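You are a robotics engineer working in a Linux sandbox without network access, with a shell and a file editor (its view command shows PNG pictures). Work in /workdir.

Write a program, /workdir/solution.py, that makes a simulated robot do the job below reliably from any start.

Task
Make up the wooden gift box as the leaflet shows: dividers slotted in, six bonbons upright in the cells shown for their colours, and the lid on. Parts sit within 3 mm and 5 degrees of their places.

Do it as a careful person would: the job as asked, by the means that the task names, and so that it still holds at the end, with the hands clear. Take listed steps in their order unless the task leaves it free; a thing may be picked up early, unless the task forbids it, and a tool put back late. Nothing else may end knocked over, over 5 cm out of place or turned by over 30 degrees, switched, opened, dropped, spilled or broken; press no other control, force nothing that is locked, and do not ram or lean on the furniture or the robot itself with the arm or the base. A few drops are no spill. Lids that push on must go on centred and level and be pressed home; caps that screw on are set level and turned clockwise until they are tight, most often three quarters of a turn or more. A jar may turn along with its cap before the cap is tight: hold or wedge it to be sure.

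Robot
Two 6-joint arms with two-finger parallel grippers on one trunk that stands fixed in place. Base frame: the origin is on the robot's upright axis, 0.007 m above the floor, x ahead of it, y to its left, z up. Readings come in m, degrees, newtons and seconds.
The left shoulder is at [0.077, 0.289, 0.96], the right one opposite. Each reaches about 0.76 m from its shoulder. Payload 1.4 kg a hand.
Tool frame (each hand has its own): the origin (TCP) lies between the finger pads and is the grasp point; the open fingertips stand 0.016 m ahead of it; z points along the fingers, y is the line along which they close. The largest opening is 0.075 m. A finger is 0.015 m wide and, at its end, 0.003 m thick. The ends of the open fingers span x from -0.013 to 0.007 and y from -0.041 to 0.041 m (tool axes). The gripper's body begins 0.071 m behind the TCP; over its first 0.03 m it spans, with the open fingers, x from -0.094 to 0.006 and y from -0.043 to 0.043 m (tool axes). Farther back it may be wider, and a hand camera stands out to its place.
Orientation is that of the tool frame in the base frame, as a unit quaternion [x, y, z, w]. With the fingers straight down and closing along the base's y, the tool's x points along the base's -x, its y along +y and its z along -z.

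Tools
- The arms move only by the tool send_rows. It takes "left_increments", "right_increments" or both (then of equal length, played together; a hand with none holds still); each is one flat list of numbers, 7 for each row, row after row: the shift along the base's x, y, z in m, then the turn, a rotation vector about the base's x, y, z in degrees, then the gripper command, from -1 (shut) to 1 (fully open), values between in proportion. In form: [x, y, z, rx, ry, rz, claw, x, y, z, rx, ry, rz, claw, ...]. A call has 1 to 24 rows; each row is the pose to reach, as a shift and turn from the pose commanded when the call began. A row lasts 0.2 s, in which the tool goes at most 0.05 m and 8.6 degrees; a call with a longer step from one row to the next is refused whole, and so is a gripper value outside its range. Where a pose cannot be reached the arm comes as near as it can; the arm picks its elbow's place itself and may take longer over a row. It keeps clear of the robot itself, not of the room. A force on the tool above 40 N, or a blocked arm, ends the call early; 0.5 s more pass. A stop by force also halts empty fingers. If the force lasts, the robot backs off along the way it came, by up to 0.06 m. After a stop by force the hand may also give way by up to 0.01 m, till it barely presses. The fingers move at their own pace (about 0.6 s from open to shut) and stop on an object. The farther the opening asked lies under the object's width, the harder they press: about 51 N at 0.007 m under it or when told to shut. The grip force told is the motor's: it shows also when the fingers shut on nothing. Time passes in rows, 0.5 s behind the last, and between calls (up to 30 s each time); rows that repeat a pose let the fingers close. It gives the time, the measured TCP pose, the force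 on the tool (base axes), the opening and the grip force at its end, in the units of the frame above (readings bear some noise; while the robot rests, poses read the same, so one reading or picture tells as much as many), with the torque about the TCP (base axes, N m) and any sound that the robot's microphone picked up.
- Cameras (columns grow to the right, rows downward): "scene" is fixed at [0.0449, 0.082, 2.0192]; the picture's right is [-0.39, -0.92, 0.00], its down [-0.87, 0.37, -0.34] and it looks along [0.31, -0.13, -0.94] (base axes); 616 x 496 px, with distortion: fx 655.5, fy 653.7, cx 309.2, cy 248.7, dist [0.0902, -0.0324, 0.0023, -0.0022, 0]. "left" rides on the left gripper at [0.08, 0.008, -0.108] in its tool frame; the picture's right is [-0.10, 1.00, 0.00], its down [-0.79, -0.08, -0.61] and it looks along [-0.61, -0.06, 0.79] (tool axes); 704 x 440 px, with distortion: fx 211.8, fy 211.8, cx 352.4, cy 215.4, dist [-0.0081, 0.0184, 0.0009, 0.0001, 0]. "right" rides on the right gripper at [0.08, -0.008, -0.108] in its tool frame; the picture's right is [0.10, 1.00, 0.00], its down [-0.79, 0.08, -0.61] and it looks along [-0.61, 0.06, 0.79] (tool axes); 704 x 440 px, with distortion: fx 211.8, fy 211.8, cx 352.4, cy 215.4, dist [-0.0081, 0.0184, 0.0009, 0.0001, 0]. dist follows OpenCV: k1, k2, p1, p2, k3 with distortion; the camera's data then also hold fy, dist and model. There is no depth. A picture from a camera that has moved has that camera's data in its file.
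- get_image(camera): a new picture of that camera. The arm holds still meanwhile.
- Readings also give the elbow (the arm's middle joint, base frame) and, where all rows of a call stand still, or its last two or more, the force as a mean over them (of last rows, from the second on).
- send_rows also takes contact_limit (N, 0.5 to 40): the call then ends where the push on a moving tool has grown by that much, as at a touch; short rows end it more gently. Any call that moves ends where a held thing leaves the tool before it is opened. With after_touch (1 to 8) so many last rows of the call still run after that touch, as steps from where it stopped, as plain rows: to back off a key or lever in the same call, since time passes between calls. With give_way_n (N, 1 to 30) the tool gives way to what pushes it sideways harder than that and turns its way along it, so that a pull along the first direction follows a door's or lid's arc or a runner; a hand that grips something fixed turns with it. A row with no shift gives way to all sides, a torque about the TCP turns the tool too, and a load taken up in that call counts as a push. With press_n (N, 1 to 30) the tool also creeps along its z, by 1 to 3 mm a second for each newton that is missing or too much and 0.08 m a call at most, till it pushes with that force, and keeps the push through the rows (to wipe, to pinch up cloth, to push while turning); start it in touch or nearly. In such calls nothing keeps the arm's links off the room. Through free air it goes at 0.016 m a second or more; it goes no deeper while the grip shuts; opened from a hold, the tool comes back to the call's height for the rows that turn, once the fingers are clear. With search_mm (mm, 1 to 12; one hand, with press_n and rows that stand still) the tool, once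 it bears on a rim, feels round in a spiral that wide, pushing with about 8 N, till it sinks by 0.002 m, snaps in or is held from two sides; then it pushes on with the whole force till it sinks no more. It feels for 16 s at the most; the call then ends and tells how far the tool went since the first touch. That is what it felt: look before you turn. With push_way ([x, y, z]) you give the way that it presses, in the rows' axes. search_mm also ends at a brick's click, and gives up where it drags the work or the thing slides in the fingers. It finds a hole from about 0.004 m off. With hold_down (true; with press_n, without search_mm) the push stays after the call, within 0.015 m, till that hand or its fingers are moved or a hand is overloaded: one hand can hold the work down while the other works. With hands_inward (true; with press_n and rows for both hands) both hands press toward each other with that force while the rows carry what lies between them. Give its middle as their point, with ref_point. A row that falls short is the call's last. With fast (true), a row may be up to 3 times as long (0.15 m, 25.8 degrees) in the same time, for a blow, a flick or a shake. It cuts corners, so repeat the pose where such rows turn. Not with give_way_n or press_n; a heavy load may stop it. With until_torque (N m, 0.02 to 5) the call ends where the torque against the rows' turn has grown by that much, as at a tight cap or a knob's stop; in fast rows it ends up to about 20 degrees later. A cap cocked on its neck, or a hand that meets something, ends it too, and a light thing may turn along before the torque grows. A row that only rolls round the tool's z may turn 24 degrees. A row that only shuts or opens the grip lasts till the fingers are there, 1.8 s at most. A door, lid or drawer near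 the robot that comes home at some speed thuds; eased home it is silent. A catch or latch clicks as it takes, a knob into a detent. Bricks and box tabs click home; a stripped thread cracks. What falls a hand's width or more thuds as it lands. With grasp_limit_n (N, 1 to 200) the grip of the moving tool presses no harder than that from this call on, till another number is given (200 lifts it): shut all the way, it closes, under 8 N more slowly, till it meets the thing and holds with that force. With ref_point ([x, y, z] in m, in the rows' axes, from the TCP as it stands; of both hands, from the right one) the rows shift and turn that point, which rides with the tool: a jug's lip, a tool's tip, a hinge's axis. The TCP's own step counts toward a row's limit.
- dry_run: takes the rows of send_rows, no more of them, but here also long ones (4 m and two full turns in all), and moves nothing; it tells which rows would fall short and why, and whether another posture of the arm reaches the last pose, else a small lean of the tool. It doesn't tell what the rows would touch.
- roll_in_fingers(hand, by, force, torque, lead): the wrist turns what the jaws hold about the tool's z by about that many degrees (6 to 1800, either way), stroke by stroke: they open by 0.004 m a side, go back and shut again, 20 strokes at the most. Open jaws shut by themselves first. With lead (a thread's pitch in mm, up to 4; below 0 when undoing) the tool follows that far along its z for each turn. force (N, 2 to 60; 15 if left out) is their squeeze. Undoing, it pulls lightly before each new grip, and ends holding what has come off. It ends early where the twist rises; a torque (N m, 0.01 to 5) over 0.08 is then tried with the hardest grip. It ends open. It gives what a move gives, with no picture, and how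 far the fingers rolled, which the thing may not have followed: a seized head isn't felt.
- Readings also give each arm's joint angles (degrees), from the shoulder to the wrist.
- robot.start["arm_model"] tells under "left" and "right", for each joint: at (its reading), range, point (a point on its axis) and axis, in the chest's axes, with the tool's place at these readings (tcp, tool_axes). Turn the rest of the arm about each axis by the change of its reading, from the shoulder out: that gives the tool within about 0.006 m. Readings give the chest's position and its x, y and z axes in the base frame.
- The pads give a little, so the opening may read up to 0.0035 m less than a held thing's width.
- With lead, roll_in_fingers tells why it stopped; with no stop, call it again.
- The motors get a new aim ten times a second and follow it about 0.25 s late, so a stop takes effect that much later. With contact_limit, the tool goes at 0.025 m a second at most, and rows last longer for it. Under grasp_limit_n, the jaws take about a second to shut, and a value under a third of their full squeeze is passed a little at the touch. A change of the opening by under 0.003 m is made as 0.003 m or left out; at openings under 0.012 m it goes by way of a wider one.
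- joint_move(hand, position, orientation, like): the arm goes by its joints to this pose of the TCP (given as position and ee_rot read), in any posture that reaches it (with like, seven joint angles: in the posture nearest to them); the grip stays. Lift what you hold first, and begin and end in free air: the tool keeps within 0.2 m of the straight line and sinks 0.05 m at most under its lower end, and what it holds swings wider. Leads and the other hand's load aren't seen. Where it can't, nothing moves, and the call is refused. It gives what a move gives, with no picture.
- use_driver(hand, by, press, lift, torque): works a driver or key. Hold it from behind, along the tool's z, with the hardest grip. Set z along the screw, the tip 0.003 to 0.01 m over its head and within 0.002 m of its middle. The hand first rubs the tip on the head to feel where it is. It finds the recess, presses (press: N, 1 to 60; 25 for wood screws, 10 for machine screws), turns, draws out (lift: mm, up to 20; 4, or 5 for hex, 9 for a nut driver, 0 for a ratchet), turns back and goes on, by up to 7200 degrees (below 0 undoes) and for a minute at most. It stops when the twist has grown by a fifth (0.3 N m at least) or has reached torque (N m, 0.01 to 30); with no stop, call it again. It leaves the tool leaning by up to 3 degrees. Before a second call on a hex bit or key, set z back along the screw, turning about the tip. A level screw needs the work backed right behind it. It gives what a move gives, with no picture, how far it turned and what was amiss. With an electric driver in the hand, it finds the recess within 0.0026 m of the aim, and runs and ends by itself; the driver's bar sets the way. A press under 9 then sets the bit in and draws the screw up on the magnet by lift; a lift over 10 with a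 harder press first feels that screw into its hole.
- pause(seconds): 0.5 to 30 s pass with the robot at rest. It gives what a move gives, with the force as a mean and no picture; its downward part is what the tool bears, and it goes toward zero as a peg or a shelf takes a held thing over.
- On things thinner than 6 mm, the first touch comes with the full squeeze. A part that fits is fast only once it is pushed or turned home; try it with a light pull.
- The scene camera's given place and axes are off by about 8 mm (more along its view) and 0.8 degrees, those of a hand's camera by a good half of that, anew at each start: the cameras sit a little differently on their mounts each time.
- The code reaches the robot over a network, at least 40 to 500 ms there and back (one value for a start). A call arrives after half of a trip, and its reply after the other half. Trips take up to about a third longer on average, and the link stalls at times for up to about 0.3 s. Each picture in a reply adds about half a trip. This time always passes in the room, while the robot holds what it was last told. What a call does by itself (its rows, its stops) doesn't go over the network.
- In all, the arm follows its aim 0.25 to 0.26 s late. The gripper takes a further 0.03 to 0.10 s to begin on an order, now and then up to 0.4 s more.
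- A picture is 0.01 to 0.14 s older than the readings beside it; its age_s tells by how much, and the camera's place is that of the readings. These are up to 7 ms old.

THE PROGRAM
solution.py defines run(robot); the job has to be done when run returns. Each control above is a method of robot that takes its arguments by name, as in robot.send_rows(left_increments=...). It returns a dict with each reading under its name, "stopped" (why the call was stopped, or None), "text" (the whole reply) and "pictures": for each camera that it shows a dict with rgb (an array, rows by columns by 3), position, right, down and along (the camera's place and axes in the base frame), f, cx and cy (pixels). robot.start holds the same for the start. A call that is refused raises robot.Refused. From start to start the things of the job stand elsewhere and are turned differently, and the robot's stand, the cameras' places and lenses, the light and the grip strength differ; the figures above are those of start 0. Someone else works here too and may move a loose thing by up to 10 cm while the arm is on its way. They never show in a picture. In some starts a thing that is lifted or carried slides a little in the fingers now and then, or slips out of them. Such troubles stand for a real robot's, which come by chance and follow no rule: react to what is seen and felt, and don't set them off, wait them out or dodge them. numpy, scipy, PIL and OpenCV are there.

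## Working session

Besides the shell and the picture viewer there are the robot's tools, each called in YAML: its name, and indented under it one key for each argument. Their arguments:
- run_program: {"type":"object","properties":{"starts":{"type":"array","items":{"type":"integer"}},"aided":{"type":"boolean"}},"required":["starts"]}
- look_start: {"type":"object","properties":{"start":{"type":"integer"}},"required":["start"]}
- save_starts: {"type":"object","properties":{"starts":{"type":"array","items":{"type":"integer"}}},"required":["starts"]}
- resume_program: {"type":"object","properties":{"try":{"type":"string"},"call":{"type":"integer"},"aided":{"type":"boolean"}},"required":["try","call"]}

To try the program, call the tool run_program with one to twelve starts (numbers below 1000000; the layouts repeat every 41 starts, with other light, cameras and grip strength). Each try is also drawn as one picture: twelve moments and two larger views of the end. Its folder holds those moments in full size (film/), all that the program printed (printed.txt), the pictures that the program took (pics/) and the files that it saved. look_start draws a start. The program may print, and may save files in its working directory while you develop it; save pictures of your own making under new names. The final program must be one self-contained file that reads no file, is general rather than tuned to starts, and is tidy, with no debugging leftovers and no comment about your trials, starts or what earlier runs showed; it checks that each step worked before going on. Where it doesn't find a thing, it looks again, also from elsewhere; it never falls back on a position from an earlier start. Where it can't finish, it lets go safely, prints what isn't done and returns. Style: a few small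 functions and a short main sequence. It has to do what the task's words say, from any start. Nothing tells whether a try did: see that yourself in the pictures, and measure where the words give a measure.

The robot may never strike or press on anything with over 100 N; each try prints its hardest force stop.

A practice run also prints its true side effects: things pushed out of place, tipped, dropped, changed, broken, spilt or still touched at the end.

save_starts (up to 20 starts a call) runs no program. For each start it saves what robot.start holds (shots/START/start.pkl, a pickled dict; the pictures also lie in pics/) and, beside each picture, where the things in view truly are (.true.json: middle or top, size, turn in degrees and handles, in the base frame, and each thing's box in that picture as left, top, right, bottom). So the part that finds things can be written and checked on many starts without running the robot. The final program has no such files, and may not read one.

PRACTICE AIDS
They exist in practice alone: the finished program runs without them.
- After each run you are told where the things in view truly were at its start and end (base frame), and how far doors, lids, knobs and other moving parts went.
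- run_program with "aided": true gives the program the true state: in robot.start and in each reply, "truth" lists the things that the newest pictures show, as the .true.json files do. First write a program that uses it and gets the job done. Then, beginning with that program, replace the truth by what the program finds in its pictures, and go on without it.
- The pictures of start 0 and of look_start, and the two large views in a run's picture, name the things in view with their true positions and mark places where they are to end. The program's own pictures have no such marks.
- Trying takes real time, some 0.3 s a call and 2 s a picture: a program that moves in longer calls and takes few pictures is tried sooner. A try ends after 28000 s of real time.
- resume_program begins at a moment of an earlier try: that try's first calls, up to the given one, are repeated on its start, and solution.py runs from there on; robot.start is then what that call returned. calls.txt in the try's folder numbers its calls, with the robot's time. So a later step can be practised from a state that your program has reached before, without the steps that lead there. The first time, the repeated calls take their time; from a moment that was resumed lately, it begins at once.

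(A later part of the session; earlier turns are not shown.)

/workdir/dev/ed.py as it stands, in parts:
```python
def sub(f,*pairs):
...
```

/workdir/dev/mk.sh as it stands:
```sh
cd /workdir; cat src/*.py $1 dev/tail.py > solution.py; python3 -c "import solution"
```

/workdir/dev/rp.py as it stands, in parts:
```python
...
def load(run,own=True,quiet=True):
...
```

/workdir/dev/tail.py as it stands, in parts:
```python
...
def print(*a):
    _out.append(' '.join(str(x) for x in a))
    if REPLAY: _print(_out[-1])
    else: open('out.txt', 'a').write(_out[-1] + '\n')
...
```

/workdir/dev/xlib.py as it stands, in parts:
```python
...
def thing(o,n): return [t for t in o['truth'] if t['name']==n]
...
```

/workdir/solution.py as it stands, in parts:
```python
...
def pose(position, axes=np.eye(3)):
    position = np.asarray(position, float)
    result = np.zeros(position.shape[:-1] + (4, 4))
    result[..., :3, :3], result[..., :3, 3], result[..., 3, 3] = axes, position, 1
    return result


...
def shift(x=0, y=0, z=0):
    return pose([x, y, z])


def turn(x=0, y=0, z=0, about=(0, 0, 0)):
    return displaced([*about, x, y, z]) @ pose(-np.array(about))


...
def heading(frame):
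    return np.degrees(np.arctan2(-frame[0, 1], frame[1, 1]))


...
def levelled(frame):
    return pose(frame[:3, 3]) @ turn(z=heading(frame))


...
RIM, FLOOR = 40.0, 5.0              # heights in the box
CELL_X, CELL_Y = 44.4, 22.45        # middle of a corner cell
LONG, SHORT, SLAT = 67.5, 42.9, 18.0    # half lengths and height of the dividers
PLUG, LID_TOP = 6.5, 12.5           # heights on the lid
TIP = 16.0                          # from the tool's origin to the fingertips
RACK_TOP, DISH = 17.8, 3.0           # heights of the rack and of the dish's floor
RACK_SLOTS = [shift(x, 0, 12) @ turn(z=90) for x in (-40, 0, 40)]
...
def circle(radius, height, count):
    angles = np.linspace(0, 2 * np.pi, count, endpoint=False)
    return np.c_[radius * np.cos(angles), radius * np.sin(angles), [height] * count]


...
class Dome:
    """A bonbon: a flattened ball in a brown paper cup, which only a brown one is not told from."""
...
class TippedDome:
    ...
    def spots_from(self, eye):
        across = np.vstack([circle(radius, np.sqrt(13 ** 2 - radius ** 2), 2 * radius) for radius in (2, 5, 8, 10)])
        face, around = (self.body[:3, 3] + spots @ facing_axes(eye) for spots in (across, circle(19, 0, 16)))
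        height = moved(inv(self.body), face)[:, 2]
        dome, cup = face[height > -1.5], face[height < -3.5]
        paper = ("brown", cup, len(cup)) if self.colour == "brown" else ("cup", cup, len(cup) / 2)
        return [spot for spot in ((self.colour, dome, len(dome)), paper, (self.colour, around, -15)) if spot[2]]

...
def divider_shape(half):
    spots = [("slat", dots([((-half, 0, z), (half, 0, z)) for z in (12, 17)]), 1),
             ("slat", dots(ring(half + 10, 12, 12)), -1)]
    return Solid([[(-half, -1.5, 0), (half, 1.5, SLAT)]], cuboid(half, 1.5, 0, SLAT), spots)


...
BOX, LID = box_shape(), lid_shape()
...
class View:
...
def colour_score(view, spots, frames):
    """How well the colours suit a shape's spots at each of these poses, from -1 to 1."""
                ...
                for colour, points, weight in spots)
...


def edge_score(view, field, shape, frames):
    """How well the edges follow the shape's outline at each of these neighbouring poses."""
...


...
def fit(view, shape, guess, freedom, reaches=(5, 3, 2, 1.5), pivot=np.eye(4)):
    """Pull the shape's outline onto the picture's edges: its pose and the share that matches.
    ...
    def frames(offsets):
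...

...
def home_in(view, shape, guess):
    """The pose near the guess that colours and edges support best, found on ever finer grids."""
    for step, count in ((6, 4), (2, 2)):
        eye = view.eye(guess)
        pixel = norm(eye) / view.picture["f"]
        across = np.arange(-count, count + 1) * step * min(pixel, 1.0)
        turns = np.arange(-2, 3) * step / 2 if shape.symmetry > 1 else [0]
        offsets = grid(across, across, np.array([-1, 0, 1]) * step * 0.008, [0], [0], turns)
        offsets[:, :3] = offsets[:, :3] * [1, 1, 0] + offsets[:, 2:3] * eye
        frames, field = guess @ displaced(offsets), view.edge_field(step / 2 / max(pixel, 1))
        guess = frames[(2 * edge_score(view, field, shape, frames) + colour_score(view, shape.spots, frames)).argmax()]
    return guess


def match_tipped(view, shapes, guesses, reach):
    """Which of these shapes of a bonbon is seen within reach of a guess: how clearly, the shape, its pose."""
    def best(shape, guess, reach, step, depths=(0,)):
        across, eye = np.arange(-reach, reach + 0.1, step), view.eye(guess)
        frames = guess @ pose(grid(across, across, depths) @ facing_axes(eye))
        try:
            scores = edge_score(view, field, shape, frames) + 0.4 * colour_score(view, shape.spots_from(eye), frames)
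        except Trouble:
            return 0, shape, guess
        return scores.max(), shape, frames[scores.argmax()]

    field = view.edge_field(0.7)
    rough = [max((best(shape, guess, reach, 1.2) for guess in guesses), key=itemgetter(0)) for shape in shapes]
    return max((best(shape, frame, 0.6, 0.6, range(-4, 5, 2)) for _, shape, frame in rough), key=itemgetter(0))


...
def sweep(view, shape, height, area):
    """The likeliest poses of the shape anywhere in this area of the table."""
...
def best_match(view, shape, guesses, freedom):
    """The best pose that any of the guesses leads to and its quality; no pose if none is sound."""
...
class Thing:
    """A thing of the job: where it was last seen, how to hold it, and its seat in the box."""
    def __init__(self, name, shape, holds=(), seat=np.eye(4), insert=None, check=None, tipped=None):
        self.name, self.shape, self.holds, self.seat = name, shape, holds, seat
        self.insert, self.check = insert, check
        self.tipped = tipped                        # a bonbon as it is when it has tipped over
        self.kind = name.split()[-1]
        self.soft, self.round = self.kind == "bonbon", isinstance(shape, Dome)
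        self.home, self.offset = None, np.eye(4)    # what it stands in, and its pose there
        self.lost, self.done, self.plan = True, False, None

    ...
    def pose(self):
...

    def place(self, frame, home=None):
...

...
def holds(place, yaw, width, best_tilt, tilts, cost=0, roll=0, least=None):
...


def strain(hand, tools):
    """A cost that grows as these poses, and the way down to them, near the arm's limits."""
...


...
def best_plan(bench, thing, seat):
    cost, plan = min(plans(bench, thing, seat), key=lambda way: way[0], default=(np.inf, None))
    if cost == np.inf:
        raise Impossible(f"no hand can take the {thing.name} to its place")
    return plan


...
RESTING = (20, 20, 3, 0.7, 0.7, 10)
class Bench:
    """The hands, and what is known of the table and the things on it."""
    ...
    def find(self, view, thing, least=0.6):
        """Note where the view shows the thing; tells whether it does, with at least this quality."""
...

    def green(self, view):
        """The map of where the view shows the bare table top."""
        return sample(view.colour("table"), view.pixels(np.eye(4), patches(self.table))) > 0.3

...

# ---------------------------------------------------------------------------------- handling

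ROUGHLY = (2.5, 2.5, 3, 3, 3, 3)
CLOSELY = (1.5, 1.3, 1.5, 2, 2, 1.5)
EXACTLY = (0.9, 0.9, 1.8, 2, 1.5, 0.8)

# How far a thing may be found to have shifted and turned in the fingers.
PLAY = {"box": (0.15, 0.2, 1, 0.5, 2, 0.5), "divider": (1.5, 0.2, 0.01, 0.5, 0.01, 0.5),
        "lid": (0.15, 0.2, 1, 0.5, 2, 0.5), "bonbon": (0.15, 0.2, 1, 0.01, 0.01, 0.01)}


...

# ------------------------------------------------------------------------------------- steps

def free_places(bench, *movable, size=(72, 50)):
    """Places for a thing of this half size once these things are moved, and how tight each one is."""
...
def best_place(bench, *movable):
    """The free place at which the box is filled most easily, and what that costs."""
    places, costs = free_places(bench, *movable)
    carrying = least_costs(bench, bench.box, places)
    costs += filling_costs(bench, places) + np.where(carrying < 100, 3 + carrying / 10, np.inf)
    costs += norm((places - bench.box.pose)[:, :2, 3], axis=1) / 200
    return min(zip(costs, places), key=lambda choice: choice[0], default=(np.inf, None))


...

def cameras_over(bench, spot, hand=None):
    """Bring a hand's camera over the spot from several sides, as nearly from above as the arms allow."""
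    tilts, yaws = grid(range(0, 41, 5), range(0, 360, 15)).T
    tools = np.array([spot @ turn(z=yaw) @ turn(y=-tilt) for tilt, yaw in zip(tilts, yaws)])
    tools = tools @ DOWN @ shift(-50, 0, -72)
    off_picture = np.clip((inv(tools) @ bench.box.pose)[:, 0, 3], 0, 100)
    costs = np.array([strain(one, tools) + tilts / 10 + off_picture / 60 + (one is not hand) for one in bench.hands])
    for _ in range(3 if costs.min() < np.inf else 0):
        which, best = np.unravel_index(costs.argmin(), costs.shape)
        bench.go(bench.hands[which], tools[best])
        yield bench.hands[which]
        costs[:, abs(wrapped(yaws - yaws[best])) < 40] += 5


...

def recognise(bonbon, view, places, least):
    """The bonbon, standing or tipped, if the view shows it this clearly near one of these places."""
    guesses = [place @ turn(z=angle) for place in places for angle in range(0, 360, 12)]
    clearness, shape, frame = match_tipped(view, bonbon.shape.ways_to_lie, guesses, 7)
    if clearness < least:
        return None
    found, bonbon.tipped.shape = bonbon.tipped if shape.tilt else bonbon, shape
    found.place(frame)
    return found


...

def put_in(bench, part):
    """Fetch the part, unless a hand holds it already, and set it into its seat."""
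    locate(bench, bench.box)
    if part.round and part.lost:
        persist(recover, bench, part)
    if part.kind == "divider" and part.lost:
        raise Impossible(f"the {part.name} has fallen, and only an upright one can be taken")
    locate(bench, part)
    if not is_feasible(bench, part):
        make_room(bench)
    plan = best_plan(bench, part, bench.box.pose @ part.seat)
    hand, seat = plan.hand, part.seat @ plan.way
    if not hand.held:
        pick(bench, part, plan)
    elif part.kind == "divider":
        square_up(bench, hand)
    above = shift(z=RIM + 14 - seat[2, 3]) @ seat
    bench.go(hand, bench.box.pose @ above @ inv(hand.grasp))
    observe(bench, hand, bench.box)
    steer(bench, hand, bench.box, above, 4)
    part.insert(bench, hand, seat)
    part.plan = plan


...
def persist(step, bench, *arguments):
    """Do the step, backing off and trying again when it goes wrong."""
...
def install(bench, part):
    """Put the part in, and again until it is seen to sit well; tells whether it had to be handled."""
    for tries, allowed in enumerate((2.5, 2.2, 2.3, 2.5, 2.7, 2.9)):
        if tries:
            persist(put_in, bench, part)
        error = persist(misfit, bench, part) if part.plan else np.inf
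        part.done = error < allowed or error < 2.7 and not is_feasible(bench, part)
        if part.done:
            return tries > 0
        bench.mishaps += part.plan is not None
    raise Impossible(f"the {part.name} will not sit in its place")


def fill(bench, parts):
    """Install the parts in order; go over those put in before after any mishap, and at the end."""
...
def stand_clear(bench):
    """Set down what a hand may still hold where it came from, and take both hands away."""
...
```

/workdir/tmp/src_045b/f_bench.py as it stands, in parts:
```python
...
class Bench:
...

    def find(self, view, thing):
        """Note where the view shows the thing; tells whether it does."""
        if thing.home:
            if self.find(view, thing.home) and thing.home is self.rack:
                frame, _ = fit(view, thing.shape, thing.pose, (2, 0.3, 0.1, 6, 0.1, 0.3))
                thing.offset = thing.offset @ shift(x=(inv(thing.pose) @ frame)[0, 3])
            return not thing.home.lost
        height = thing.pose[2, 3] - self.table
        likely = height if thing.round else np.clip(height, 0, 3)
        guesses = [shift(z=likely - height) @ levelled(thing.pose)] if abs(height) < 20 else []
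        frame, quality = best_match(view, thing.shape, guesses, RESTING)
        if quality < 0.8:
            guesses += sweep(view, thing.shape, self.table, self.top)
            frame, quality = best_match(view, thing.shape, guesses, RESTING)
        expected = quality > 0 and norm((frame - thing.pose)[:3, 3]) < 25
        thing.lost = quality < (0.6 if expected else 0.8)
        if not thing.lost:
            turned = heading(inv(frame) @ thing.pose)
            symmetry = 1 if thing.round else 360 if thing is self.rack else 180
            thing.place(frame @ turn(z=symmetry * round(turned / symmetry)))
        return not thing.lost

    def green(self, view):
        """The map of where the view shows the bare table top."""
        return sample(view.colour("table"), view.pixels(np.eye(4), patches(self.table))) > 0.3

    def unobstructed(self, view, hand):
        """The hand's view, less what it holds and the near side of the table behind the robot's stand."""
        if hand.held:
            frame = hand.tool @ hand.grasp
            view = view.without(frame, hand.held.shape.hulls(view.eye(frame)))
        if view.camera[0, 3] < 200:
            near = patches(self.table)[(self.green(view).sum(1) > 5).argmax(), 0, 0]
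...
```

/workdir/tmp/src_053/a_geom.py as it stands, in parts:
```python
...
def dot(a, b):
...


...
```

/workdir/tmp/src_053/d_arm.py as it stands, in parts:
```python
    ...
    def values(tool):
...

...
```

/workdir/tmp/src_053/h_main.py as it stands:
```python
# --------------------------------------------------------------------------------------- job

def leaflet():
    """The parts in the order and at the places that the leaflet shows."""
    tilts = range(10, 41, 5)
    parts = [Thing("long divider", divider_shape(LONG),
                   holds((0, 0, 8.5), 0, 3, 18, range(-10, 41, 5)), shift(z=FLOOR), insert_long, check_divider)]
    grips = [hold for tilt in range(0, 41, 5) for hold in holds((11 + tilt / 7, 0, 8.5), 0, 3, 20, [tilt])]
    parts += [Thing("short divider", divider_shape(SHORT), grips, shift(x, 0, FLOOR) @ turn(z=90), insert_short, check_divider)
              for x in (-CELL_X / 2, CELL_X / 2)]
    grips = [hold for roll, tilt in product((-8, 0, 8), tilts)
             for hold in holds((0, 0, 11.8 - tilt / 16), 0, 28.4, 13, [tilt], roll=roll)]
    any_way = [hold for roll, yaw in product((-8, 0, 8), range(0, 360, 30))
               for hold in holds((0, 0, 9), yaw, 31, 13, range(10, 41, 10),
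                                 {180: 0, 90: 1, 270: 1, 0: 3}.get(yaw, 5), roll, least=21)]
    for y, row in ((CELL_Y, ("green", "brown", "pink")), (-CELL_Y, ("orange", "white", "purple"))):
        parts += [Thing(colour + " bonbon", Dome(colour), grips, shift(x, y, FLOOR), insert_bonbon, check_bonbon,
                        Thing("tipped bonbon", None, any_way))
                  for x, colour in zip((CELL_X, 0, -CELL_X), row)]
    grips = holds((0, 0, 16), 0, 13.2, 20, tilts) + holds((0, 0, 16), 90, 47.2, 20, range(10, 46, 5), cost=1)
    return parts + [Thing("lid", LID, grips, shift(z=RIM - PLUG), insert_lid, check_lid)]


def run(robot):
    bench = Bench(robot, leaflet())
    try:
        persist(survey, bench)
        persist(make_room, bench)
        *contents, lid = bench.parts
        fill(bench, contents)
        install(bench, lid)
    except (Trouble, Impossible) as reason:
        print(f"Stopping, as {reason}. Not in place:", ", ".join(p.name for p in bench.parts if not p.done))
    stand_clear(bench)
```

```bash
cd /workdir/dev; cat > t125.py <<'EOF'
import glob,pickle,sys,re,numpy as np
fin=[]
for d in sorted(d for a in sys.argv[1:] for d in glob.glob(f'/workdir/runs/{a}*')):
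    st,L=pickle.load(open(d+'/log.pkl','rb'));out=open(d+'/out.txt').read();S={};ev=[]
    P=[(int(m[1]),m[2],m[3],m[4]) for m in re.finditer(r'PICK #(\d+) (\w+) .* to yaw (\S+) roll (\S+)',out)]
    n0=[p[0] for p in P if p[1]=='green']
    if not n0: continue
    for i,(nm,kw,r) in enumerate(L):
        T=r.get('truth') or [];B=[t for t in T if t['name']=='wooden gift box']
        if nm!='get_image' or not B or i<n0[0]-1: continue
        B=B[0];a=np.radians(B['yaw'])
        for t in T:
            if t['name']=='short divider' and abs(t['centre'][2]-B['centre'][2]+.006)<.0025:
                k=np.dot(np.subtract(t['centre'],B['centre'])[:2],[np.cos(a),np.sin(a)])>0;y=(t['yaw']-B['yaw'])%180-90
                if abs(t['tilt']-S.get(k,(0,0))[0])>=2:
                    p=[p for p in P if p[0]<=i+1][-1];ev.append('#%d %s rel%d r%s:%d/%d'%(i+1,p[1][:2],(float(p[2])-B['yaw']+45)%180//90*90,p[3],t['tilt'],y))
                S[k]=(t['tilt'],int(y))
    fin+=S.values()
    if ev: print(d[14:],ev,list(S.values()))
print(len(fin),sorted(fin,key=lambda f:-np.hypot(*f))[:14])
EOF
timeout 300 python3 t125.py 044 045 049 053 054 | sed "s/'//g"
```

```text
044_start214 [#139 gr rel0 r8:2/0, #163 gr rel0 r8:0/0] [(0, -1), (0, 2)]
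044_start216 [#171 gr rel0 r8:3/0, #171 gr rel0 r8:2/3, #298 sh rel90 r0:2/0, #403 or rel0 r-8:0/0] [(0, 0), (0, 0)]
044_start223 [#446 pi rel0 r-8:2/0] [(1, 0), (0, 0)]
044_start225 [#110 gr rel0 r8:2/0, #147 gr rel0 r8:0/0] [(0, 0), (0, 0)]
045_start217 [#113 gr rel0 r8:2/0, #259 wh rel90 r0:0/0] [(0, 0), (0, 1)]
045_start239 [#161 br rel90 r0:4/3, #185 sh rel90 r0:0/3, #198 sh rel90 r0:4/2, #361 pu rel90 r-8:0/2, #361 pu rel90 r-8:2/-1, #373 pu rel90 r-8:2/6, #373 pu rel90 r-8:0/1, #406 sh rel90 r0:4/0, #408 sh rel90 r0:0/0, #408 sh rel90 r0:2/0] [(0, 0), (1, 0)]
049_start247 [#216 br rel90 r0:3/-1, #353 wh rel90 r0:5/0, #470 li rel0 r0:2/0] [(0, 0), (2, 0)]
049_start250 [#131 gr rel0 r8:2/0] [(1, 0), (0, 0)]
049_start252 [#188 br rel90 r0:2/0, #273 wh rel90 r0:5/1] [(0, -1), (3, 0)]
049_start253 [#129 gr rel0 r8:2/0] [(1, 0), (0, 0)]
049_start256 [#241 wh rel90 r-8:2/0, #243 wh rel90 r-8:5/-1, #243 wh rel90 r-8:4/0] [(3, -3), (4, 0)]
053_start267 [#336 wh rel90 r0:4/-1, #336 wh rel90 r0:5/1] [(4, -2), (4, 0)]
053_start270 [#160 gr rel0 r8:3/1] [(1, 0), (0, -1)]
053_start273 [#130 gr rel0 r8:3/0, #184 br rel90 r0:0/0] [(0, 1), (0, 0)]
053_start274 [#114 gr rel0 r8:4/0, #264 wh rel90 r0:0/0, #264 wh rel90 r0:3/2] [(0, 0), (2, 2)]
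053_start277 [#106 gr rel0 r8:2/0] [(0, 0), (0, 1)]
053_start278 [#125 gr rel0 r8:5/0] [(3, -1), (0, 0)]
054_start279 [#223 pi rel90 r-8:2/0] [(0, 0), (0, 0)]
84 [(0, 11), (4, -2), (3, -3), (4, 0), (4, 0), (3, -1), (3, 0), (2, 2), (0, 2), (2, 0), (0, -1), (1, 0), (0, 1), (0, 1)]
```

```bash
cd /workdir; cat src/*.py > /tmp/s.py; python3 - <<'EOF'
import ast,re,collections
s=open('/tmp/s.py').read();t=ast.parse(s)
c=collections.Counter(re.findall(r'[A-Za-z_]\w*',re.sub(r'""".*?"""|#.*?\n','',s,flags=re.S)))
names=set()
for n in ast.walk(t):
    if isinstance(n,(ast.FunctionDef,ast.ClassDef)): names.add(n.name)
    if isinstance(n,ast.Name) and isinstance(n.ctx,ast.Store): names.add(n.id)
    if isinstance(n,ast.Attribute) and isinstance(n.ctx,ast.Store): names.add(n.attr)
    if isinstance(n,ast.alias): names.add(n.asname or n.name)
print('once',[n for n in names if c[n]<2])
for f in ast.walk(t):
    if isinstance(f,ast.FunctionDef):
        used={n.id for n in ast.walk(f) if isinstance(n,ast.Name) and isinstance(n.ctx,ast.Load)}
        st={n.id for n in ast.walk(f) if isinstance(n,ast.Name) and isinstance(n.ctx,ast.Store)}|{a.arg for a in f.args.args}
        if st-used-{'_','self'}: print(f.name,st-used-{'_','self'})
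        if f.end_lineno-f.lineno>24: print('long',f.name,f.end_lineno-f.lineno)
print([(i+1,len(l)) for i,l in enumerate(s.split('\n')) if len(l)>112],len(s.split('\n')))
EOF
grep -n "least" src/f_bench.py | head; grep -n "\.find(" src/*.py | cut -c1-140
```

```text
once []
long best_match 26
long calibrate 31
long pick 30
long find 26
[(223, 116), (481, 119), (491, 117), (1344, 117), (1479, 113), (1617, 127), (1625, 113)] 1643
36:    def find(self, view, thing, least=0.6):
37:        """Note where the view shows the thing; tells whether it does, with at least this quality."""
58:        thing.lost = quality < (least if expected else 0.8)
128:    errors = least_squares(disagreement, np.zeros(12), loss="soft_l1").x
src/f_bench.py:39:            if self.find(view, thing.home) and thing.home is self.rack:
src/f_bench.py:186:    if thing.lost and not any(bench.find(view, thing) for view in looks_around(bench, thing.pose)):
src/g_steps.py:31:    if not bench.find(bench.unobstructed(view, hand), goal) or norm(offsets_of(inv(before) @ goal.pose)) > 25:
src/g_steps.py:113:    if bench.find(bench.unobstructed(hand.look(), hand), bench.box):
```

```bash
cd /workdir/dev; cat > /tmp/e.py <<'EOF'
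from ed import sub
sub('f',('    def find(self','    def green'),'''    def find(self, view, thing):
        """Note where the view shows the thing; tells whether it does."""
        if thing.home:
            if self.find(view, thing.home) and thing.home is self.rack:
                frame, _ = fit(view, thing.shape, thing.pose, (2, 0.3, 0.1, 6, 0.1, 0.3))
                thing.offset = thing.offset @ shift(x=(inv(thing.pose) @ frame)[0, 3])
            return not thing.home.lost
        frame = self.resting_pose(view, thing)
        thing.lost = frame is None
        if not thing.lost:
            turned, symmetry = heading(inv(frame) @ thing.pose), thing.shape.symmetry
            thing.place(frame @ turn(z=symmetry * round(turned / symmetry)))
        return not thing.lost

    def resting_pose(self, view, thing):
        """Where the view shows a loose thing, if it does; away from its last place it must match well."""
        if isinstance(thing.shape, TippedDome):
            clearness, _, frame = match_tipped(view, [thing.shape], [thing.pose], 12)
            return frame if clearness > 0.45 else None
        height = thing.pose[2, 3] - self.table
        if abs(height) < 20:
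            guesses = [shift(z=0 if thing.soft else np.clip(height, 0, 3) - height) @ levelled(thing.pose)]
        else:
            guesses = [thing.pose] if thing.shape is LID else []    # it may lie on the box
        frame, quality = best_match(view, thing.shape, guesses, RESTING)
        if quality < 0.8:
            guesses += sweep(view, thing.shape, self.table, self.top)
            frame, quality = best_match(view, thing.shape, guesses, RESTING)
        expected = quality > 0 and norm((frame - thing.pose)[:3, 3]) < 25
        return frame if quality > (0.6 if expected else 0.8) else None

''')
sub('b','''        across = np.vstack([circle(radius, np.sqrt(13 ** 2 - radius ** 2), 2 * radius) for radius in (2, 5, 8, 10)])
''','''        across = np.vstack([circle(r, np.sqrt(13 ** 2 - r ** 2), 2 * r) for r in (2, 5, 8, 10)])
''','DISH = 17.8, 3.0           #','DISH = 17.8, 3.0          #')
sub('c','''        guess = frames[(2 * edge_score(view, field, shape, frames) + colour_score(view, shape.spots, frames)).argmax()]
''','''        scores = 2 * edge_score(view, field, shape, frames) + colour_score(view, shape.spots, frames)
        guess = frames[scores.argmax()]
''','''            scores = edge_score(view, field, shape, frames) + 0.4 * colour_score(view, shape.spots_from(eye), frames)
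        except Trouble:
            return 0, shape, guess
''','''            scores = edge_score(view, field, shape, frames)
        except Trouble:
            return 0, shape, guess
        scores += 0.4 * colour_score(view, shape.spots_from(eye), frames)
''')
sub('e','key=lambda way: way[0]','key=itemgetter(0)')
sub('g','key=lambda choice: choice[0]','key=itemgetter(0)','''    costs = np.array([strain(one, tools) + tilts / 10 + off_picture / 60 + (one is not hand) for one in bench.hands])
''','''    costs = tilts / 10 + off_picture / 60 + [strain(one, tools) + (one is not hand) for one in bench.hands]
''','''
# ---------------------------------------------------------------------------------- handling
''','''

# ---------------------------------------------------------------------------------- handling
''','''ROUGHLY =''','''# How near to its aim a part must be steered, along and about its axes.
ROUGHLY =''','''0.8)


# How far a thing''','''0.8)

# How far a thing''','''# ------------------------------------------------------------------------------------- steps
''','''# ------------------------------------------------------------------------------- making room
''','def cameras_over','''# ------------------------------------------------------------------------------------ checks

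def cameras_over''','def recognise','''# ---------------------------------------------------------------------------- strayed bonbons

def recognise''','def put_in','''# ------------------------------------------------------------------------------------- steps

def put_in''','''        if part.done:
            return tries > 0
''','''        if part.done:
            part.error = error
            return tries > 0
''')
sub('e','self.lost, self.done, self.plan = True, False, None','self.lost, self.done, self.plan, self.error = True, False, None, None')
open('/workdir/src/h_main.py','w').write('''# --------------------------------------------------------------------------------------- job

LEAFLET = (("green", "brown", "pink"),
           ("orange", "white", "purple"))


def dividers():
    middle = holds((0, 0, 8.5), 0, 3, 18, range(-10, 41, 5))
    beside_notch = [hold for tilt in range(0, 41, 5) for hold in holds((11 + tilt / 7, 0, 8.5), 0, 3, 20, [tilt])]
    yield Thing("long divider", divider_shape(LONG), middle, shift(z=FLOOR), insert_long, check_divider)
    for x in (-CELL_X / 2, CELL_X / 2):
        yield Thing("short divider", divider_shape(SHORT), beside_notch, shift(x, 0, FLOOR) @ turn(z=90),
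                    insert_short, check_divider)


def bonbons():
    upright = [hold for roll, tilt in product((-8, 0, 8), range(10, 41, 5))
               for hold in holds((0, 0, 11.8 - tilt / 16), 0, 28.4, 13, [tilt], roll=roll)]
    any_way = [hold for roll, yaw in product((-8, 0, 8), range(0, 360, 30))
               for hold in holds((0, 0, 9), yaw, 31, 13, range(10, 41, 10),
                                 {180: 0, 90: 1, 270: 1, 0: 3}.get(yaw, 5), roll, least=21)]
    for y, row in zip((CELL_Y, -CELL_Y), LEAFLET):
        for x, colour in zip((CELL_X, 0, -CELL_X), row):
            yield Thing(colour + " bonbon", Dome(colour), upright, shift(x, y, FLOOR),
                        insert_bonbon, check_bonbon, Thing("tipped bonbon", None, any_way))


def box_lid():
    by_handle = holds((0, 0, 16), 0, 13.2, 20, range(10, 41, 5))
    by_handle += holds((0, 0, 16), 90, 47.2, 20, range(10, 46, 5), cost=1)
    return Thing("lid", LID, by_handle, shift(z=RIM - PLUG), insert_lid, check_lid)


def run(robot):
    contents, lid = [*dividers(), *bonbons()], box_lid()
    bench = Bench(robot, contents + [lid])
    try:
        persist(survey, bench)
        persist(make_room, bench)
        fill(bench, contents)
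        install(bench, lid)
        print("Done. Seen off their places by:", ", ".join(f"{p.name} {p.error:.1f}" for p in bench.parts))
    except (Trouble, Impossible) as reason:
        print(f"Stopping, as {reason}. Not in place:", ", ".join(p.name for p in bench.parts if not p.done))
    stand_clear(bench)
''')
EOF
PYTHONPATH=. python3 /tmp/e.py; cd ..; cat src/*.py > solution.py; python3 -c "import solution"; cat >> dev/u.py <<'EOF'
def leaflet(): return [*dividers(), *bonbons(), box_lid()]
EOF
python3 - <<'EOF'
import glob,cv2,numpy as np,json
ims=[]
for d in sorted(glob.glob('/workdir/shots/*'),key=lambda d:int(d.split('/')[-1]) if d.split('/')[-1].isdigit() else 0):
    for f in glob.glob(d+'/pics/*scene.true.json'):
        T=json.load(open(f));T=T if isinstance(T,list) else T.get('things',[])
        for t in T:
            if 'leaflet' in t['name']:
                b=[v for k,v in t.items() if 'box' in k][0];im=cv2.imread(f.replace('.true.json','.png'));l,tp,r,bt=[max(0,int(x)) for x in b];ims.append(cv2.resize(im[tp:bt,l:r],(300,260),interpolation=cv2.INTER_CUBIC))
print(len(ims));ims=ims[:8]
while len(ims)%4: ims.append(ims[0]*0)
if ims: cv2.imwrite('/workdir/tmp/a.png',np.vstack([np.hstack(ims[i:i+4]) for i in range(0,len(ims),4)]))
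EOF
```

```text
9
```

run_program:
  starts: [280,281,282,283,284,285,286,287,288,289]

```text
start 280: the program ran to its end; ended at 792 s after 365 calls; force stops 0; side effects: none; picture: runs/055_start280/film.png
truly, at the start (base frame, m): wooden gift box middle [0.471, 0.181, 0.765], turned 121.0 degrees; long divider middle [0.334, 0.417, 0.766], turned 36.0 degrees; short divider middle [0.357, 0.385, 0.766], turned 36.0 degrees; short divider middle [0.38, 0.352, 0.766], turned 36.0 degrees; brown bonbon middle [0.361, 0.01, 0.762], turned 91.0 degrees; purple bonbon middle [0.419, 0.01, 0.762], turned 91.0 degrees; green bonbon middle [0.419, -0.048, 0.762], turned 91.0 degrees; orange bonbon middle [0.477, 0.011, 0.762], turned 91.0 degrees; pink bonbon middle [0.477, -0.047, 0.762], turned 91.0 degrees; white bonbon middle [0.535, -0.046, 0.762], turned 91.0 degrees; gift box lid middle [0.495, 0.461, 0.759], turned -67.0 degrees; slat rack middle [0.357, 0.385, 0.754], turned -54.0 degrees; yellow bonbon middle [0.361, -0.048, 0.762], turned 91.0 degrees
truly, at the end (base frame, m): wooden gift box middle [0.456, 0.182, 0.765], turned 122.0 degrees; long divider middle [0.455, 0.182, 0.759], turned -58.0 degrees; short divider middle [0.467, 0.164, 0.759], turned 36.0 degrees; short divider middle [0.444, 0.201, 0.759], turned 32.0 degrees; brown bonbon middle [0.438, 0.171, 0.763], turned 121.0 degrees; purple bonbon middle [0.419, 0.01, 0.762], turned 91.0 degrees; green bonbon middle [0.414, 0.206, 0.763], turned 32.0 degrees; orange bonbon middle [0.477, 0.011, 0.762], turned 91.0 degrees; pink bonbon middle [0.464, 0.128, 0.763], turned 31.0 degrees; white bonbon middle [0.535, -0.046, 0.762], turned 91.0 degrees; gift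 box lid middle [0.495, 0.461, 0.759], turned -67.0 degrees; slat rack middle [0.358, 0.384, 0.754], turned -55.0 degrees; yellow bonbon middle [0.361, -0.048, 0.762], turned 91.0 degrees; gift box leaflet middle [0.729, 0.297, 0.878], turned -88.0 degrees
Trying again: the fingers do not get down to the pink bonbon
Trying again: the fingers do not get down to the pink bonbon
Trying again: the fingers do not get down to the pink bonbon
Trying again: the fingers do not get down to the pink bonbon
Trying again: the fingers do not get down to the pink bonbon
Trying again: the fingers do not get down to the pink bonbon
Trying again: the fingers do not get down to the pink bonbon
Trying again: the fingers do not get down to the pink bonbon
Stopping, as a step went wrong too often. Not in place: pink bonbon, orange bonbon, white bonbon, purple bonbon, lid

start 281: the program ran to its end; ended at 1011 s after 428 calls; force stops 0; side effects: none; picture: runs/055_start281/film.png
truly, at the start (base frame, m): wooden gift box middle [0.348, -0.023, 0.753], turned -166.0 degrees; long divider middle [0.46, 0.276, 0.754], turned 16.0 degrees; short divider middle [0.471, 0.238, 0.754], turned 16.0 degrees; short divider middle [0.482, 0.2, 0.754], turned 16.0 degrees; brown bonbon middle [0.444, -0.151, 0.749], turned 95.0 degrees; purple bonbon middle [0.501, -0.146, 0.749], turned 95.0 degrees; green bonbon middle [0.507, -0.204, 0.749], turned 95.0 degrees; orange bonbon middle [0.559, -0.141, 0.749], turned 95.0 degrees; pink bonbon middle [0.564, -0.198, 0.749], turned 95.0 degrees; white bonbon middle [0.622, -0.193, 0.749], turned 95.0 degrees; gift box lid middle [0.539, 0.081, 0.747], turned -154.0 degrees; yellow bonbon middle [0.449, -0.209, 0.749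], turned 95.0 degrees; bonbon dish middle [0.533, -0.172, 0.737], turned -85.0 degrees; blue bonbon middle [0.617, -0.135, 0.749], turned 95.0 degrees; slat rack middle [0.471, 0.238, 0.742], turned -74.0 degrees
truly, at the end (base frame, m): wooden gift box middle [0.334, -0.016, 0.753], turned -167.0 degrees; gift box lid middle [0.333, -0.016, 0.78], turned -167.0 degrees; yellow bonbon middle [0.449, -0.209, 0.749], turned 95.0 degrees; slat rack middle [0.471, 0.238, 0.742], turned -74.0 degrees; bonbon dish middle [0.533, -0.172, 0.737], turned -85.0 degrees; price rail middle [0.633, 0.558, 0.759], turned 4.0 degrees; cross brace middle [0.63, 0.604, 0.764], turned 4.0 degrees
Trying again: the long divider has slid in the fingers
Done. Seen off their places by: long divider 0.3, short divider 0.3, short divider 0.0, green bonbon 0.3, brown bonbon 1.6, pink bonbon 0.3, orange bonbon 0.2, white bonbon 1.8, purple bonbon 0.4, lid 0.5

start 282: the program ran to its end; ended at 1378 s after 586 calls; force stops 0; side effects: none; picture: runs/055_start282/film.png
truly, at the start (base frame, m): wooden gift box middle [0.414, 0.019, 0.757], turned -95.0 degrees; long divider middle [0.494, 0.287, 0.758], turned 29.0 degrees; short divider middle [0.514, 0.252, 0.758], turned 29.0 degrees; short divider middle [0.533, 0.218, 0.758], turned 29.0 degrees; brown bonbon middle [0.493, -0.136, 0.753], turned 96.0 degrees; purple bonbon middle [0.551, -0.13, 0.753], turned 96.0 degrees; green bonbon middle [0.556, -0.188, 0.753], turned 96.0 degrees; orange bonbon middle [0.608, -0.125, 0.753], turned 96.0 degrees; pink bonbon middle [0.614, -0.182, 0.753], turned 96.0 degrees; white bonbon middle [0.672, -0.177, 0.753], turned 96.0 degrees; gift box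 lid middle [0.597, 0.019, 0.751], turned -99.0 degrees; slat rack middle [0.514, 0.252, 0.746], turned -61.0 degrees; yellow bonbon middle [0.498, -0.193, 0.753], turned 96.0 degrees; bonbon dish middle [0.582, -0.156, 0.741], turned -84.0 degrees
truly, at the end (base frame, m): wooden gift box middle [0.411, 0.023, 0.757], turned -95.0 degrees; gift box lid middle [0.411, 0.023, 0.784], turned -95.0 degrees; slat rack middle [0.514, 0.253, 0.746], turned -61.0 degrees; yellow bonbon middle [0.498, -0.193, 0.753], turned 96.0 degrees
Trying again: the brown bonbon is not where it was
Trying again: the right hand was stopped: stopped in row 7 (right hand): the held thing left the tool; the commanded pose is now the measured one
Trying again: the right hand was stopped: stopped in row 13 (right hand): the held thing left the tool; the commanded pose is now the measured one
Done. Seen off their places by: long divider 0.0, short divider 0.6, short divider 0.6, green bonbon 0.7, brown bonbon 1.7, pink bonbon 0.5, orange bonbon 0.6, white bonbon 0.6, purple bonbon 0.7, lid 0.3

start 283: the program ran to its end; ended at 1072 s after 471 calls; force stops 0; side effects: none; picture: runs/055_start283/film.png
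truly, at the start (base frame, m): wooden gift box middle [0.409, -0.071, 0.764], turned -41.0 degrees; long divider middle [0.53, 0.154, 0.765], turned 0.0 degrees; short divider middle [0.53, 0.114, 0.765], turned 0.0 degrees; short divider middle [0.531, 0.074, 0.765], turned 0.0 degrees; brown bonbon middle [0.36, -0.238, 0.761], turned 85.0 degrees; purple bonbon middle [0.418, -0.243, 0.761], turned 85.0 degrees; green bonbon middle [0.412, -0.301, 0.761], turned 85.0 degrees; orange bonbon middle [0.476, -0.249, 0.761], turned 85.0 degrees; pink bonbon middle [0.47, -0.306, 0.761], turned 85.0 degrees; white bonbon middle [0.528, -0.312, 0.761], turned 85.0 degrees; gift box lid middle [0.61, -0.077, 0.759], turned 67.0 degrees; yellow bonbon middle [0.355, -0.296, 0.761], turned 85.0 degrees; bonbon dish middle [0.444, -0.275, 0.748], turned -95.0 degrees; blue bonbon middle [0.533, -0.254, 0.761], turned 85.0 degrees; slat rack middle [0.53, 0.114, 0.753], turned -90.0 degrees
truly, at the end (base frame, m): wooden gift box middle [0.378, 0.124, 0.764], turned -90.0 degrees; long divider middle [0.378, 0.124, 0.758], turned -90.0 degrees; short divider middle [0.378, 0.101, 0.758], turned 0.0 degrees; short divider middle [0.378, 0.145, 0.758], turned -1.0 degrees; brown bonbon middle [0.358, 0.124, 0.762], turned 87.0 degrees; purple bonbon middle [0.402, 0.078, 0.762], turned -57.0 degrees; green bonbon middle [0.356, 0.169, 0.762], turned 176.0 degrees; orange bonbon middle [0.402, 0.169, 0.762], turned 176.0 degrees; pink bonbon middle [0.357, 0.08, 0.762], turned 177.0 degrees; white bonbon middle [0.401, 0.125, 0.762], turned 87.0 degrees; gift box lid middle [0.379, 0.123, 0.792], turned 90.0 degrees; yellow bonbon middle [0.355, -0.296, 0.761], turned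 85.0 degrees; bonbon dish middle [0.444, -0.275, 0.748], turned -95.0 degrees; blue bonbon middle [0.533, -0.254, 0.761], turned 85.0 degrees; slat rack middle [0.53, 0.115, 0.753], turned -90.0 degrees
Trying again: the right hand was stopped: stopped in row 15 (right hand): the held thing left the tool; the commanded pose is now the measured one
Done. Seen off their places by: long divider 0.0, short divider 0.3, short divider 0.0, green bonbon 0.6, brown bonbon 1.8, pink bonbon 1.6, orange bonbon 1.7, white bonbon 1.1, purple bonbon 2.0, lid 0.5

start 284: the program ran to its end; ended at 434 s after 176 calls; force stops 0; side effects: none; picture: runs/055_start284/film.png
truly, at the start (base frame, m): wooden gift box middle [0.509, 0.053, 0.755], turned -160.0 degrees; long divider middle [0.349, 0.197, 0.756], turned 1.0 degrees; short divider middle [0.35, 0.157, 0.756], turned 1.0 degrees; short divider middle [0.351, 0.117, 0.756], turned 1.0 degrees; brown bonbon middle [0.322, -0.172, 0.752], turned 96.0 degrees; purple bonbon middle [0.379, -0.165, 0.752], turned 96.0 degrees; green bonbon middle [0.386, -0.223, 0.752], turned 96.0 degrees; orange bonbon middle [0.437, -0.159, 0.752], turned 96.0 degrees; pink bonbon middle [0.443, -0.217, 0.752], turned 96.0 degrees; white bonbon middle [0.501, -0.21, 0.752], turned 96.0 degrees; gift box lid middle [0.528, 0.221, 0.75], turned -102.0 degrees; slat rack middle [0.35, 0.157, 0.744], turned -89.0 degrees; yellow bonbon middle [0.328, -0.23, 0.752], turned 96.0 degrees; blue bonbon middle [0.495, -0.152, 0.752], turned 96.0 degrees; bonbon dish middle [0.411, -0.191, 0.739], turned -84.0 degrees
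truly, at the end (base frame, m): wooden gift box middle [0.457, 0.038, 0.755], turned 63.0 degrees; long divider middle [0.457, 0.038, 0.749], turned -117.0 degrees; short divider middle [0.467, 0.057, 0.749], turned 153.0 degrees; short divider middle [0.447, 0.018, 0.749], turned 152.0 degrees; brown bonbon middle [0.322, -0.172, 0.752], turned 96.0 degrees; purple bonbon middle [0.379, -0.165, 0.752], turned 96.0 degrees; green bonbon middle [0.387, -0.223, 0.752], turned 97.0 degrees; orange bonbon middle [0.437, -0.159, 0.752], turned 96.0 degrees; pink bonbon middle [0.443, -0.217, 0.752], turned 96.0 degrees; white bonbon middle [0.501, -0.21, 0.752], turned 96.0 degrees; gift box lid middle [0.528, 0.221, 0.75], turned -102.0 degrees; yellow bonbon middle [0.328, -0.23, 0.752], turned 96.0 degrees; bonbon dish middle [0.411, -0.191, 0.739], turned -84.0 degrees; slat rack middle [0.35, 0.156, 0.744], turned -89.0 degrees; blue bonbon middle [0.495, -0.152, 0.752], turned 96.0 degrees; price rail middle [0.636, 0.526, 0.761], turned 2.0 degrees
Trying again: the hand does not come into line with the box
Stopping, as no hand can take the green bonbon to its place. Not in place: green bonbon, brown bonbon, pink bonbon, orange bonbon, white bonbon, purple bonbon, lid

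start 285: the program ran to its end; ended at 849 s after 358 calls; force stops 0; side effects: none; picture: runs/055_start285/film.png
truly, at the start (base frame, m): wooden gift box middle [0.498, 0.079, 0.768], turned -25.0 degrees; long divider middle [0.475, 0.323, 0.769], turned -34.0 degrees; short divider middle [0.453, 0.29, 0.769], turned -34.0 degrees; short divider middle [0.431, 0.256, 0.769], turned -34.0 degrees; brown bonbon middle [0.367, -0.102, 0.764], turned 83.0 degrees; purple bonbon middle [0.425, -0.109, 0.764], turned 83.0 degrees; green bonbon middle [0.418, -0.166, 0.764], turned 83.0 degrees; orange bonbon middle [0.482, -0.115, 0.764], turned 83.0 degrees; pink bonbon middle [0.475, -0.173, 0.764], turned 83.0 degrees; white bonbon middle [0.533, -0.18, 0.764], turned 83.0 degrees; gift box lid middle [0.614, 0.287, 0.762], turned -100.0 degrees; slat rack middle [0.453, 0.29, 0.757], turned -124.0 degrees; yellow bonbon middle [0.36, -0.159, 0.764], turned 83.0 degrees; bonbon dish middle [0.45, -0.141, 0.752], turned -97.0 degrees; blue bonbon middle [0.54, -0.122, 0.764], turned 83.0 degrees
truly, at the end (base frame, m): wooden gift box middle [0.374, 0.152, 0.768], turned -87.0 degrees; gift box lid middle [0.374, 0.152, 0.796], turned -87.0 degrees; slat rack middle [0.453, 0.291, 0.757], turned -123.0 degrees; yellow bonbon middle [0.36, -0.159, 0.764], turned 83.0 degrees; bonbon dish middle [0.45, -0.141, 0.752], turned -97.0 degrees; blue bonbon middle [0.54, -0.122, 0.764], turned 83.0 degrees
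Done. Seen off their places by: long divider 0.3, short divider 0.3, short divider 0.3, green bonbon 1.2, brown bonbon 0.3, pink bonbon 0.7, orange bonbon 1.1, white bonbon 1.1, purple bonbon 1.0, lid 0.2

start 286: the program ran to its end; ended at 878 s after 402 calls; force stops 0; side effects: none; picture: runs/055_start286/film.png
truly, at the start (base frame, m): wooden gift box middle [0.533, 0.038, 0.752], turned 178.0 degrees; long divider middle [0.426, 0.208, 0.753], turned 4.0 degrees; short divider middle [0.429, 0.168, 0.753], turned 4.0 degrees; short divider middle [0.432, 0.128, 0.753], turned 4.0 degrees; brown bonbon middle [0.417, -0.206, 0.749], turned 92.0 degrees; purple bonbon middle [0.475, -0.205, 0.749], turned 92.0 degrees; green bonbon middle [0.476, -0.263, 0.749], turned 92.0 degrees; orange bonbon middle [0.533, -0.203, 0.749], turned 92.0 degrees; pink bonbon middle [0.534, -0.261, 0.749], turned 92.0 degrees; white bonbon middle [0.592, -0.26, 0.749], turned 92.0 degrees; gift box lid middle [0.605, 0.238, 0.746], turned -57.0 degrees; yellow bonbon middle [0.418, -0.264, 0.749], turned 92.0 degrees; bonbon dish middle [0.505, -0.233, 0.736], turned -88.0 degrees; slat rack middle [0.429, 0.168, 0.741], turned -86.0 degrees; blue bonbon middle [0.591, -0.202, 0.749], turned 92.0 degrees
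truly, at the end (base frame, m): wooden gift box middle [0.436, -0.002, 0.752], turned 179.0 degrees; gift box lid middle [0.435, -0.003, 0.78], turned -1.0 degrees; yellow bonbon middle [0.418, -0.264, 0.749], turned 92.0 degrees; slat rack middle [0.429, 0.168, 0.741], turned -85.0 degrees; bonbon dish middle [0.505, -0.233, 0.736], turned -88.0 degrees; blue bonbon middle [0.591, -0.202, 0.749], turned 92.0 degrees
Done. Seen off their places by: long divider 0.0, short divider 0.6, short divider 0.3, green bonbon 0.8, brown bonbon 1.9, pink bonbon 1.3, orange bonbon 0.5, white bonbon 0.5, purple bonbon 1.8, lid 0.5

start 287: the program ran to its end; ended at 953 s after 430 calls; force stops 0; side effects: none; picture: runs/055_start287/film.png
truly, at the start (base frame, m): wooden gift box middle [0.464, -0.067, 0.77], turned 153.0 degrees; long divider middle [0.394, 0.139, 0.771], turned -24.0 degrees; short divider middle [0.378, 0.102, 0.771], turned -24.0 degrees; short divider middle [0.361, 0.066, 0.771], turned -24.0 degrees; brown bonbon middle [0.396, -0.198, 0.766], turned 80.0 degrees; purple bonbon middle [0.454, -0.208, 0.766], turned 80.0 degrees; green bonbon middle [0.444, -0.265, 0.766], turned 80.0 degrees; orange bonbon middle [0.511, -0.218, 0.766], turned 80.0 degrees; pink bonbon middle [0.501, -0.275, 0.766], turned 80.0 degrees; white bonbon middle [0.558, -0.285, 0.766], turned 80.0 degrees; gift box lid middle [0.656, 0.077, 0.764], turned -96.0 degrees; slat rack middle [0.378, 0.102, 0.759], turned -114.0 degrees; yellow bonbon middle [0.387, -0.256, 0.766], turned 80.0 degrees; bonbon dish middle [0.477, -0.242, 0.754], turned -100.0 degrees; blue bonbon middle [0.568, -0.228, 0.766], turned 80.0 degrees
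truly, at the end (base frame, m): wooden gift box middle [0.353, -0.054, 0.77], turned -89.0 degrees; gift box lid middle [0.354, -0.055, 0.798], turned -89.0 degrees; yellow bonbon middle [0.387, -0.256, 0.766], turned 80.0 degrees; bonbon dish middle [0.477, -0.242, 0.754], turned -100.0 degrees; blue bonbon middle [0.568, -0.228, 0.766], turned 80.0 degrees; slat rack middle [0.378, 0.102, 0.759], turned -114.0 degrees
Trying again: the right hand was stopped: stopped in row 14 (right hand): the held thing left the tool; the commanded pose is now the measured one
Done. Seen off their places by: long divider 0.0, short divider 0.6, short divider 0.3, green bonbon 0.7, brown bonbon 2.2, pink bonbon 0.3, orange bonbon 1.4, white bonbon 0.0, purple bonbon 0.3, lid 0.3

start 288: the program ran to its end; ended at 857 s after 403 calls; force stops 0; side effects: none; picture: runs/055_start288/film.png
truly, at the start (base frame, m): wooden gift box middle [0.577, -0.031, 0.752], turned 49.0 degrees; long divider middle [0.397, 0.133, 0.753], turned -5.0 degrees; short divider middle [0.394, 0.093, 0.753], turned -5.0 degrees; short divider middle [0.391, 0.054, 0.753], turned -5.0 degrees; brown bonbon middle [0.399, -0.257, 0.749], turned 92.0 degrees; purple bonbon middle [0.457, -0.255, 0.749], turned 92.0 degrees; green bonbon middle [0.458, -0.313, 0.749], turned 92.0 degrees; orange bonbon middle [0.515, -0.254, 0.749], turned 92.0 degrees; pink bonbon middle [0.516, -0.312, 0.749], turned 92.0 degrees; white bonbon middle [0.574, -0.31, 0.749], turned 92.0 degrees; gift box lid middle [0.607, 0.164, 0.746], turned -2.0 degrees; yellow bonbon middle [0.4, -0.315, 0.749], turned 92.0 degrees; bonbon dish middle [0.486, -0.284, 0.736], turned -88.0 degrees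; blue bonbon middle [0.573, -0.252, 0.749], turned 92.0 degrees; slat rack middle [0.394, 0.093, 0.741], turned -95.0 degrees
truly, at the end (base frame, m): wooden gift box middle [0.431, -0.069, 0.752], turned -13.0 degrees; gift box lid middle [0.43, -0.069, 0.78], turned -13.0 degrees; yellow bonbon middle [0.4, -0.315, 0.749], turned 92.0 degrees; bonbon dish middle [0.486, -0.284, 0.736], turned -88.0 degrees; blue bonbon middle [0.573, -0.252, 0.749], turned 92.0 degrees; slat rack middle [0.395, 0.093, 0.741], turned -94.0 degrees
Done. Seen off their places by: long divider 0.0, short divider 0.0, short divider 0.3, green bonbon 1.5, brown bonbon 1.3, pink bonbon 0.1, orange bonbon 1.2, white bonbon 0.3, purple bonbon 0.4, lid 1.0

start 289: the program ran to its end; ended at 907 s after 382 calls; force stops 0; side effects: none; picture: runs/055_start289/film.png
truly, at the start (base frame, m): wooden gift box middle [0.427, 0.076, 0.763], turned 116.0 degrees; long divider middle [0.404, 0.288, 0.764], turned 36.0 degrees; short divider middle [0.428, 0.256, 0.764], turned 36.0 degrees; short divider middle [0.452, 0.224, 0.764], turned 36.0 degrees; brown bonbon middle [0.381, -0.081, 0.76], turned 93.0 degrees; purple bonbon middle [0.439, -0.079, 0.76], turned 93.0 degrees; green bonbon middle [0.441, -0.137, 0.76], turned 93.0 degrees; orange bonbon middle [0.497, -0.076, 0.76], turned 93.0 degrees; pink bonbon middle [0.499, -0.134, 0.76], turned 93.0 degrees; white bonbon middle [0.557, -0.131, 0.76], turned 93.0 degrees; gift box lid middle [0.575, 0.183, 0.758], turned -82.0 degrees; slat rack middle [0.428, 0.256, 0.752], turned -54.0 degrees; yellow bonbon middle [0.383, -0.139, 0.76], turned 93.0 degrees; bonbon dish middle [0.469, -0.106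, 0.747], turned -87.0 degrees; blue bonbon middle [0.555, -0.073, 0.76], turned 93.0 degrees
truly, at the end (base frame, m): wooden gift box middle [0.414, 0.079, 0.763], turned 117.0 degrees; gift box lid middle [0.413, 0.078, 0.791], turned -63.0 degrees; slat rack middle [0.429, 0.255, 0.752], turned -54.0 degrees; yellow bonbon middle [0.383, -0.139, 0.76], turned 93.0 degrees; bonbon dish middle [0.469, -0.106, 0.747], turned -87.0 degrees; price rail middle [0.65, 0.643, 0.769], turned 5.0 degrees
Done. Seen off their places by: long divider 0.0, short divider 0.3, short divider 0.0, green bonbon 2.1, brown bonbon 0.5, pink bonbon 0.6, orange bonbon 0.3, white bonbon 1.1, purple bonbon 1.0, lid 0.4
```

```bash
cd /workdir; cp solution.py tmp/clean_055.py; rm -rf tmp/src_055; cp -r src tmp/src_055; sh dev/mk.sh; ls runs/055_start280; sed -n '150,153p' runs/055_start284/calls.txt | cut -c1-200
```

```text
calls.txt
film
film.png
pics
printed.txt
solution.py
150 364.5 s send_rows
151 368.2 s send_rows
152 371.5 s send_rows
153 374.8 s send_rows
```

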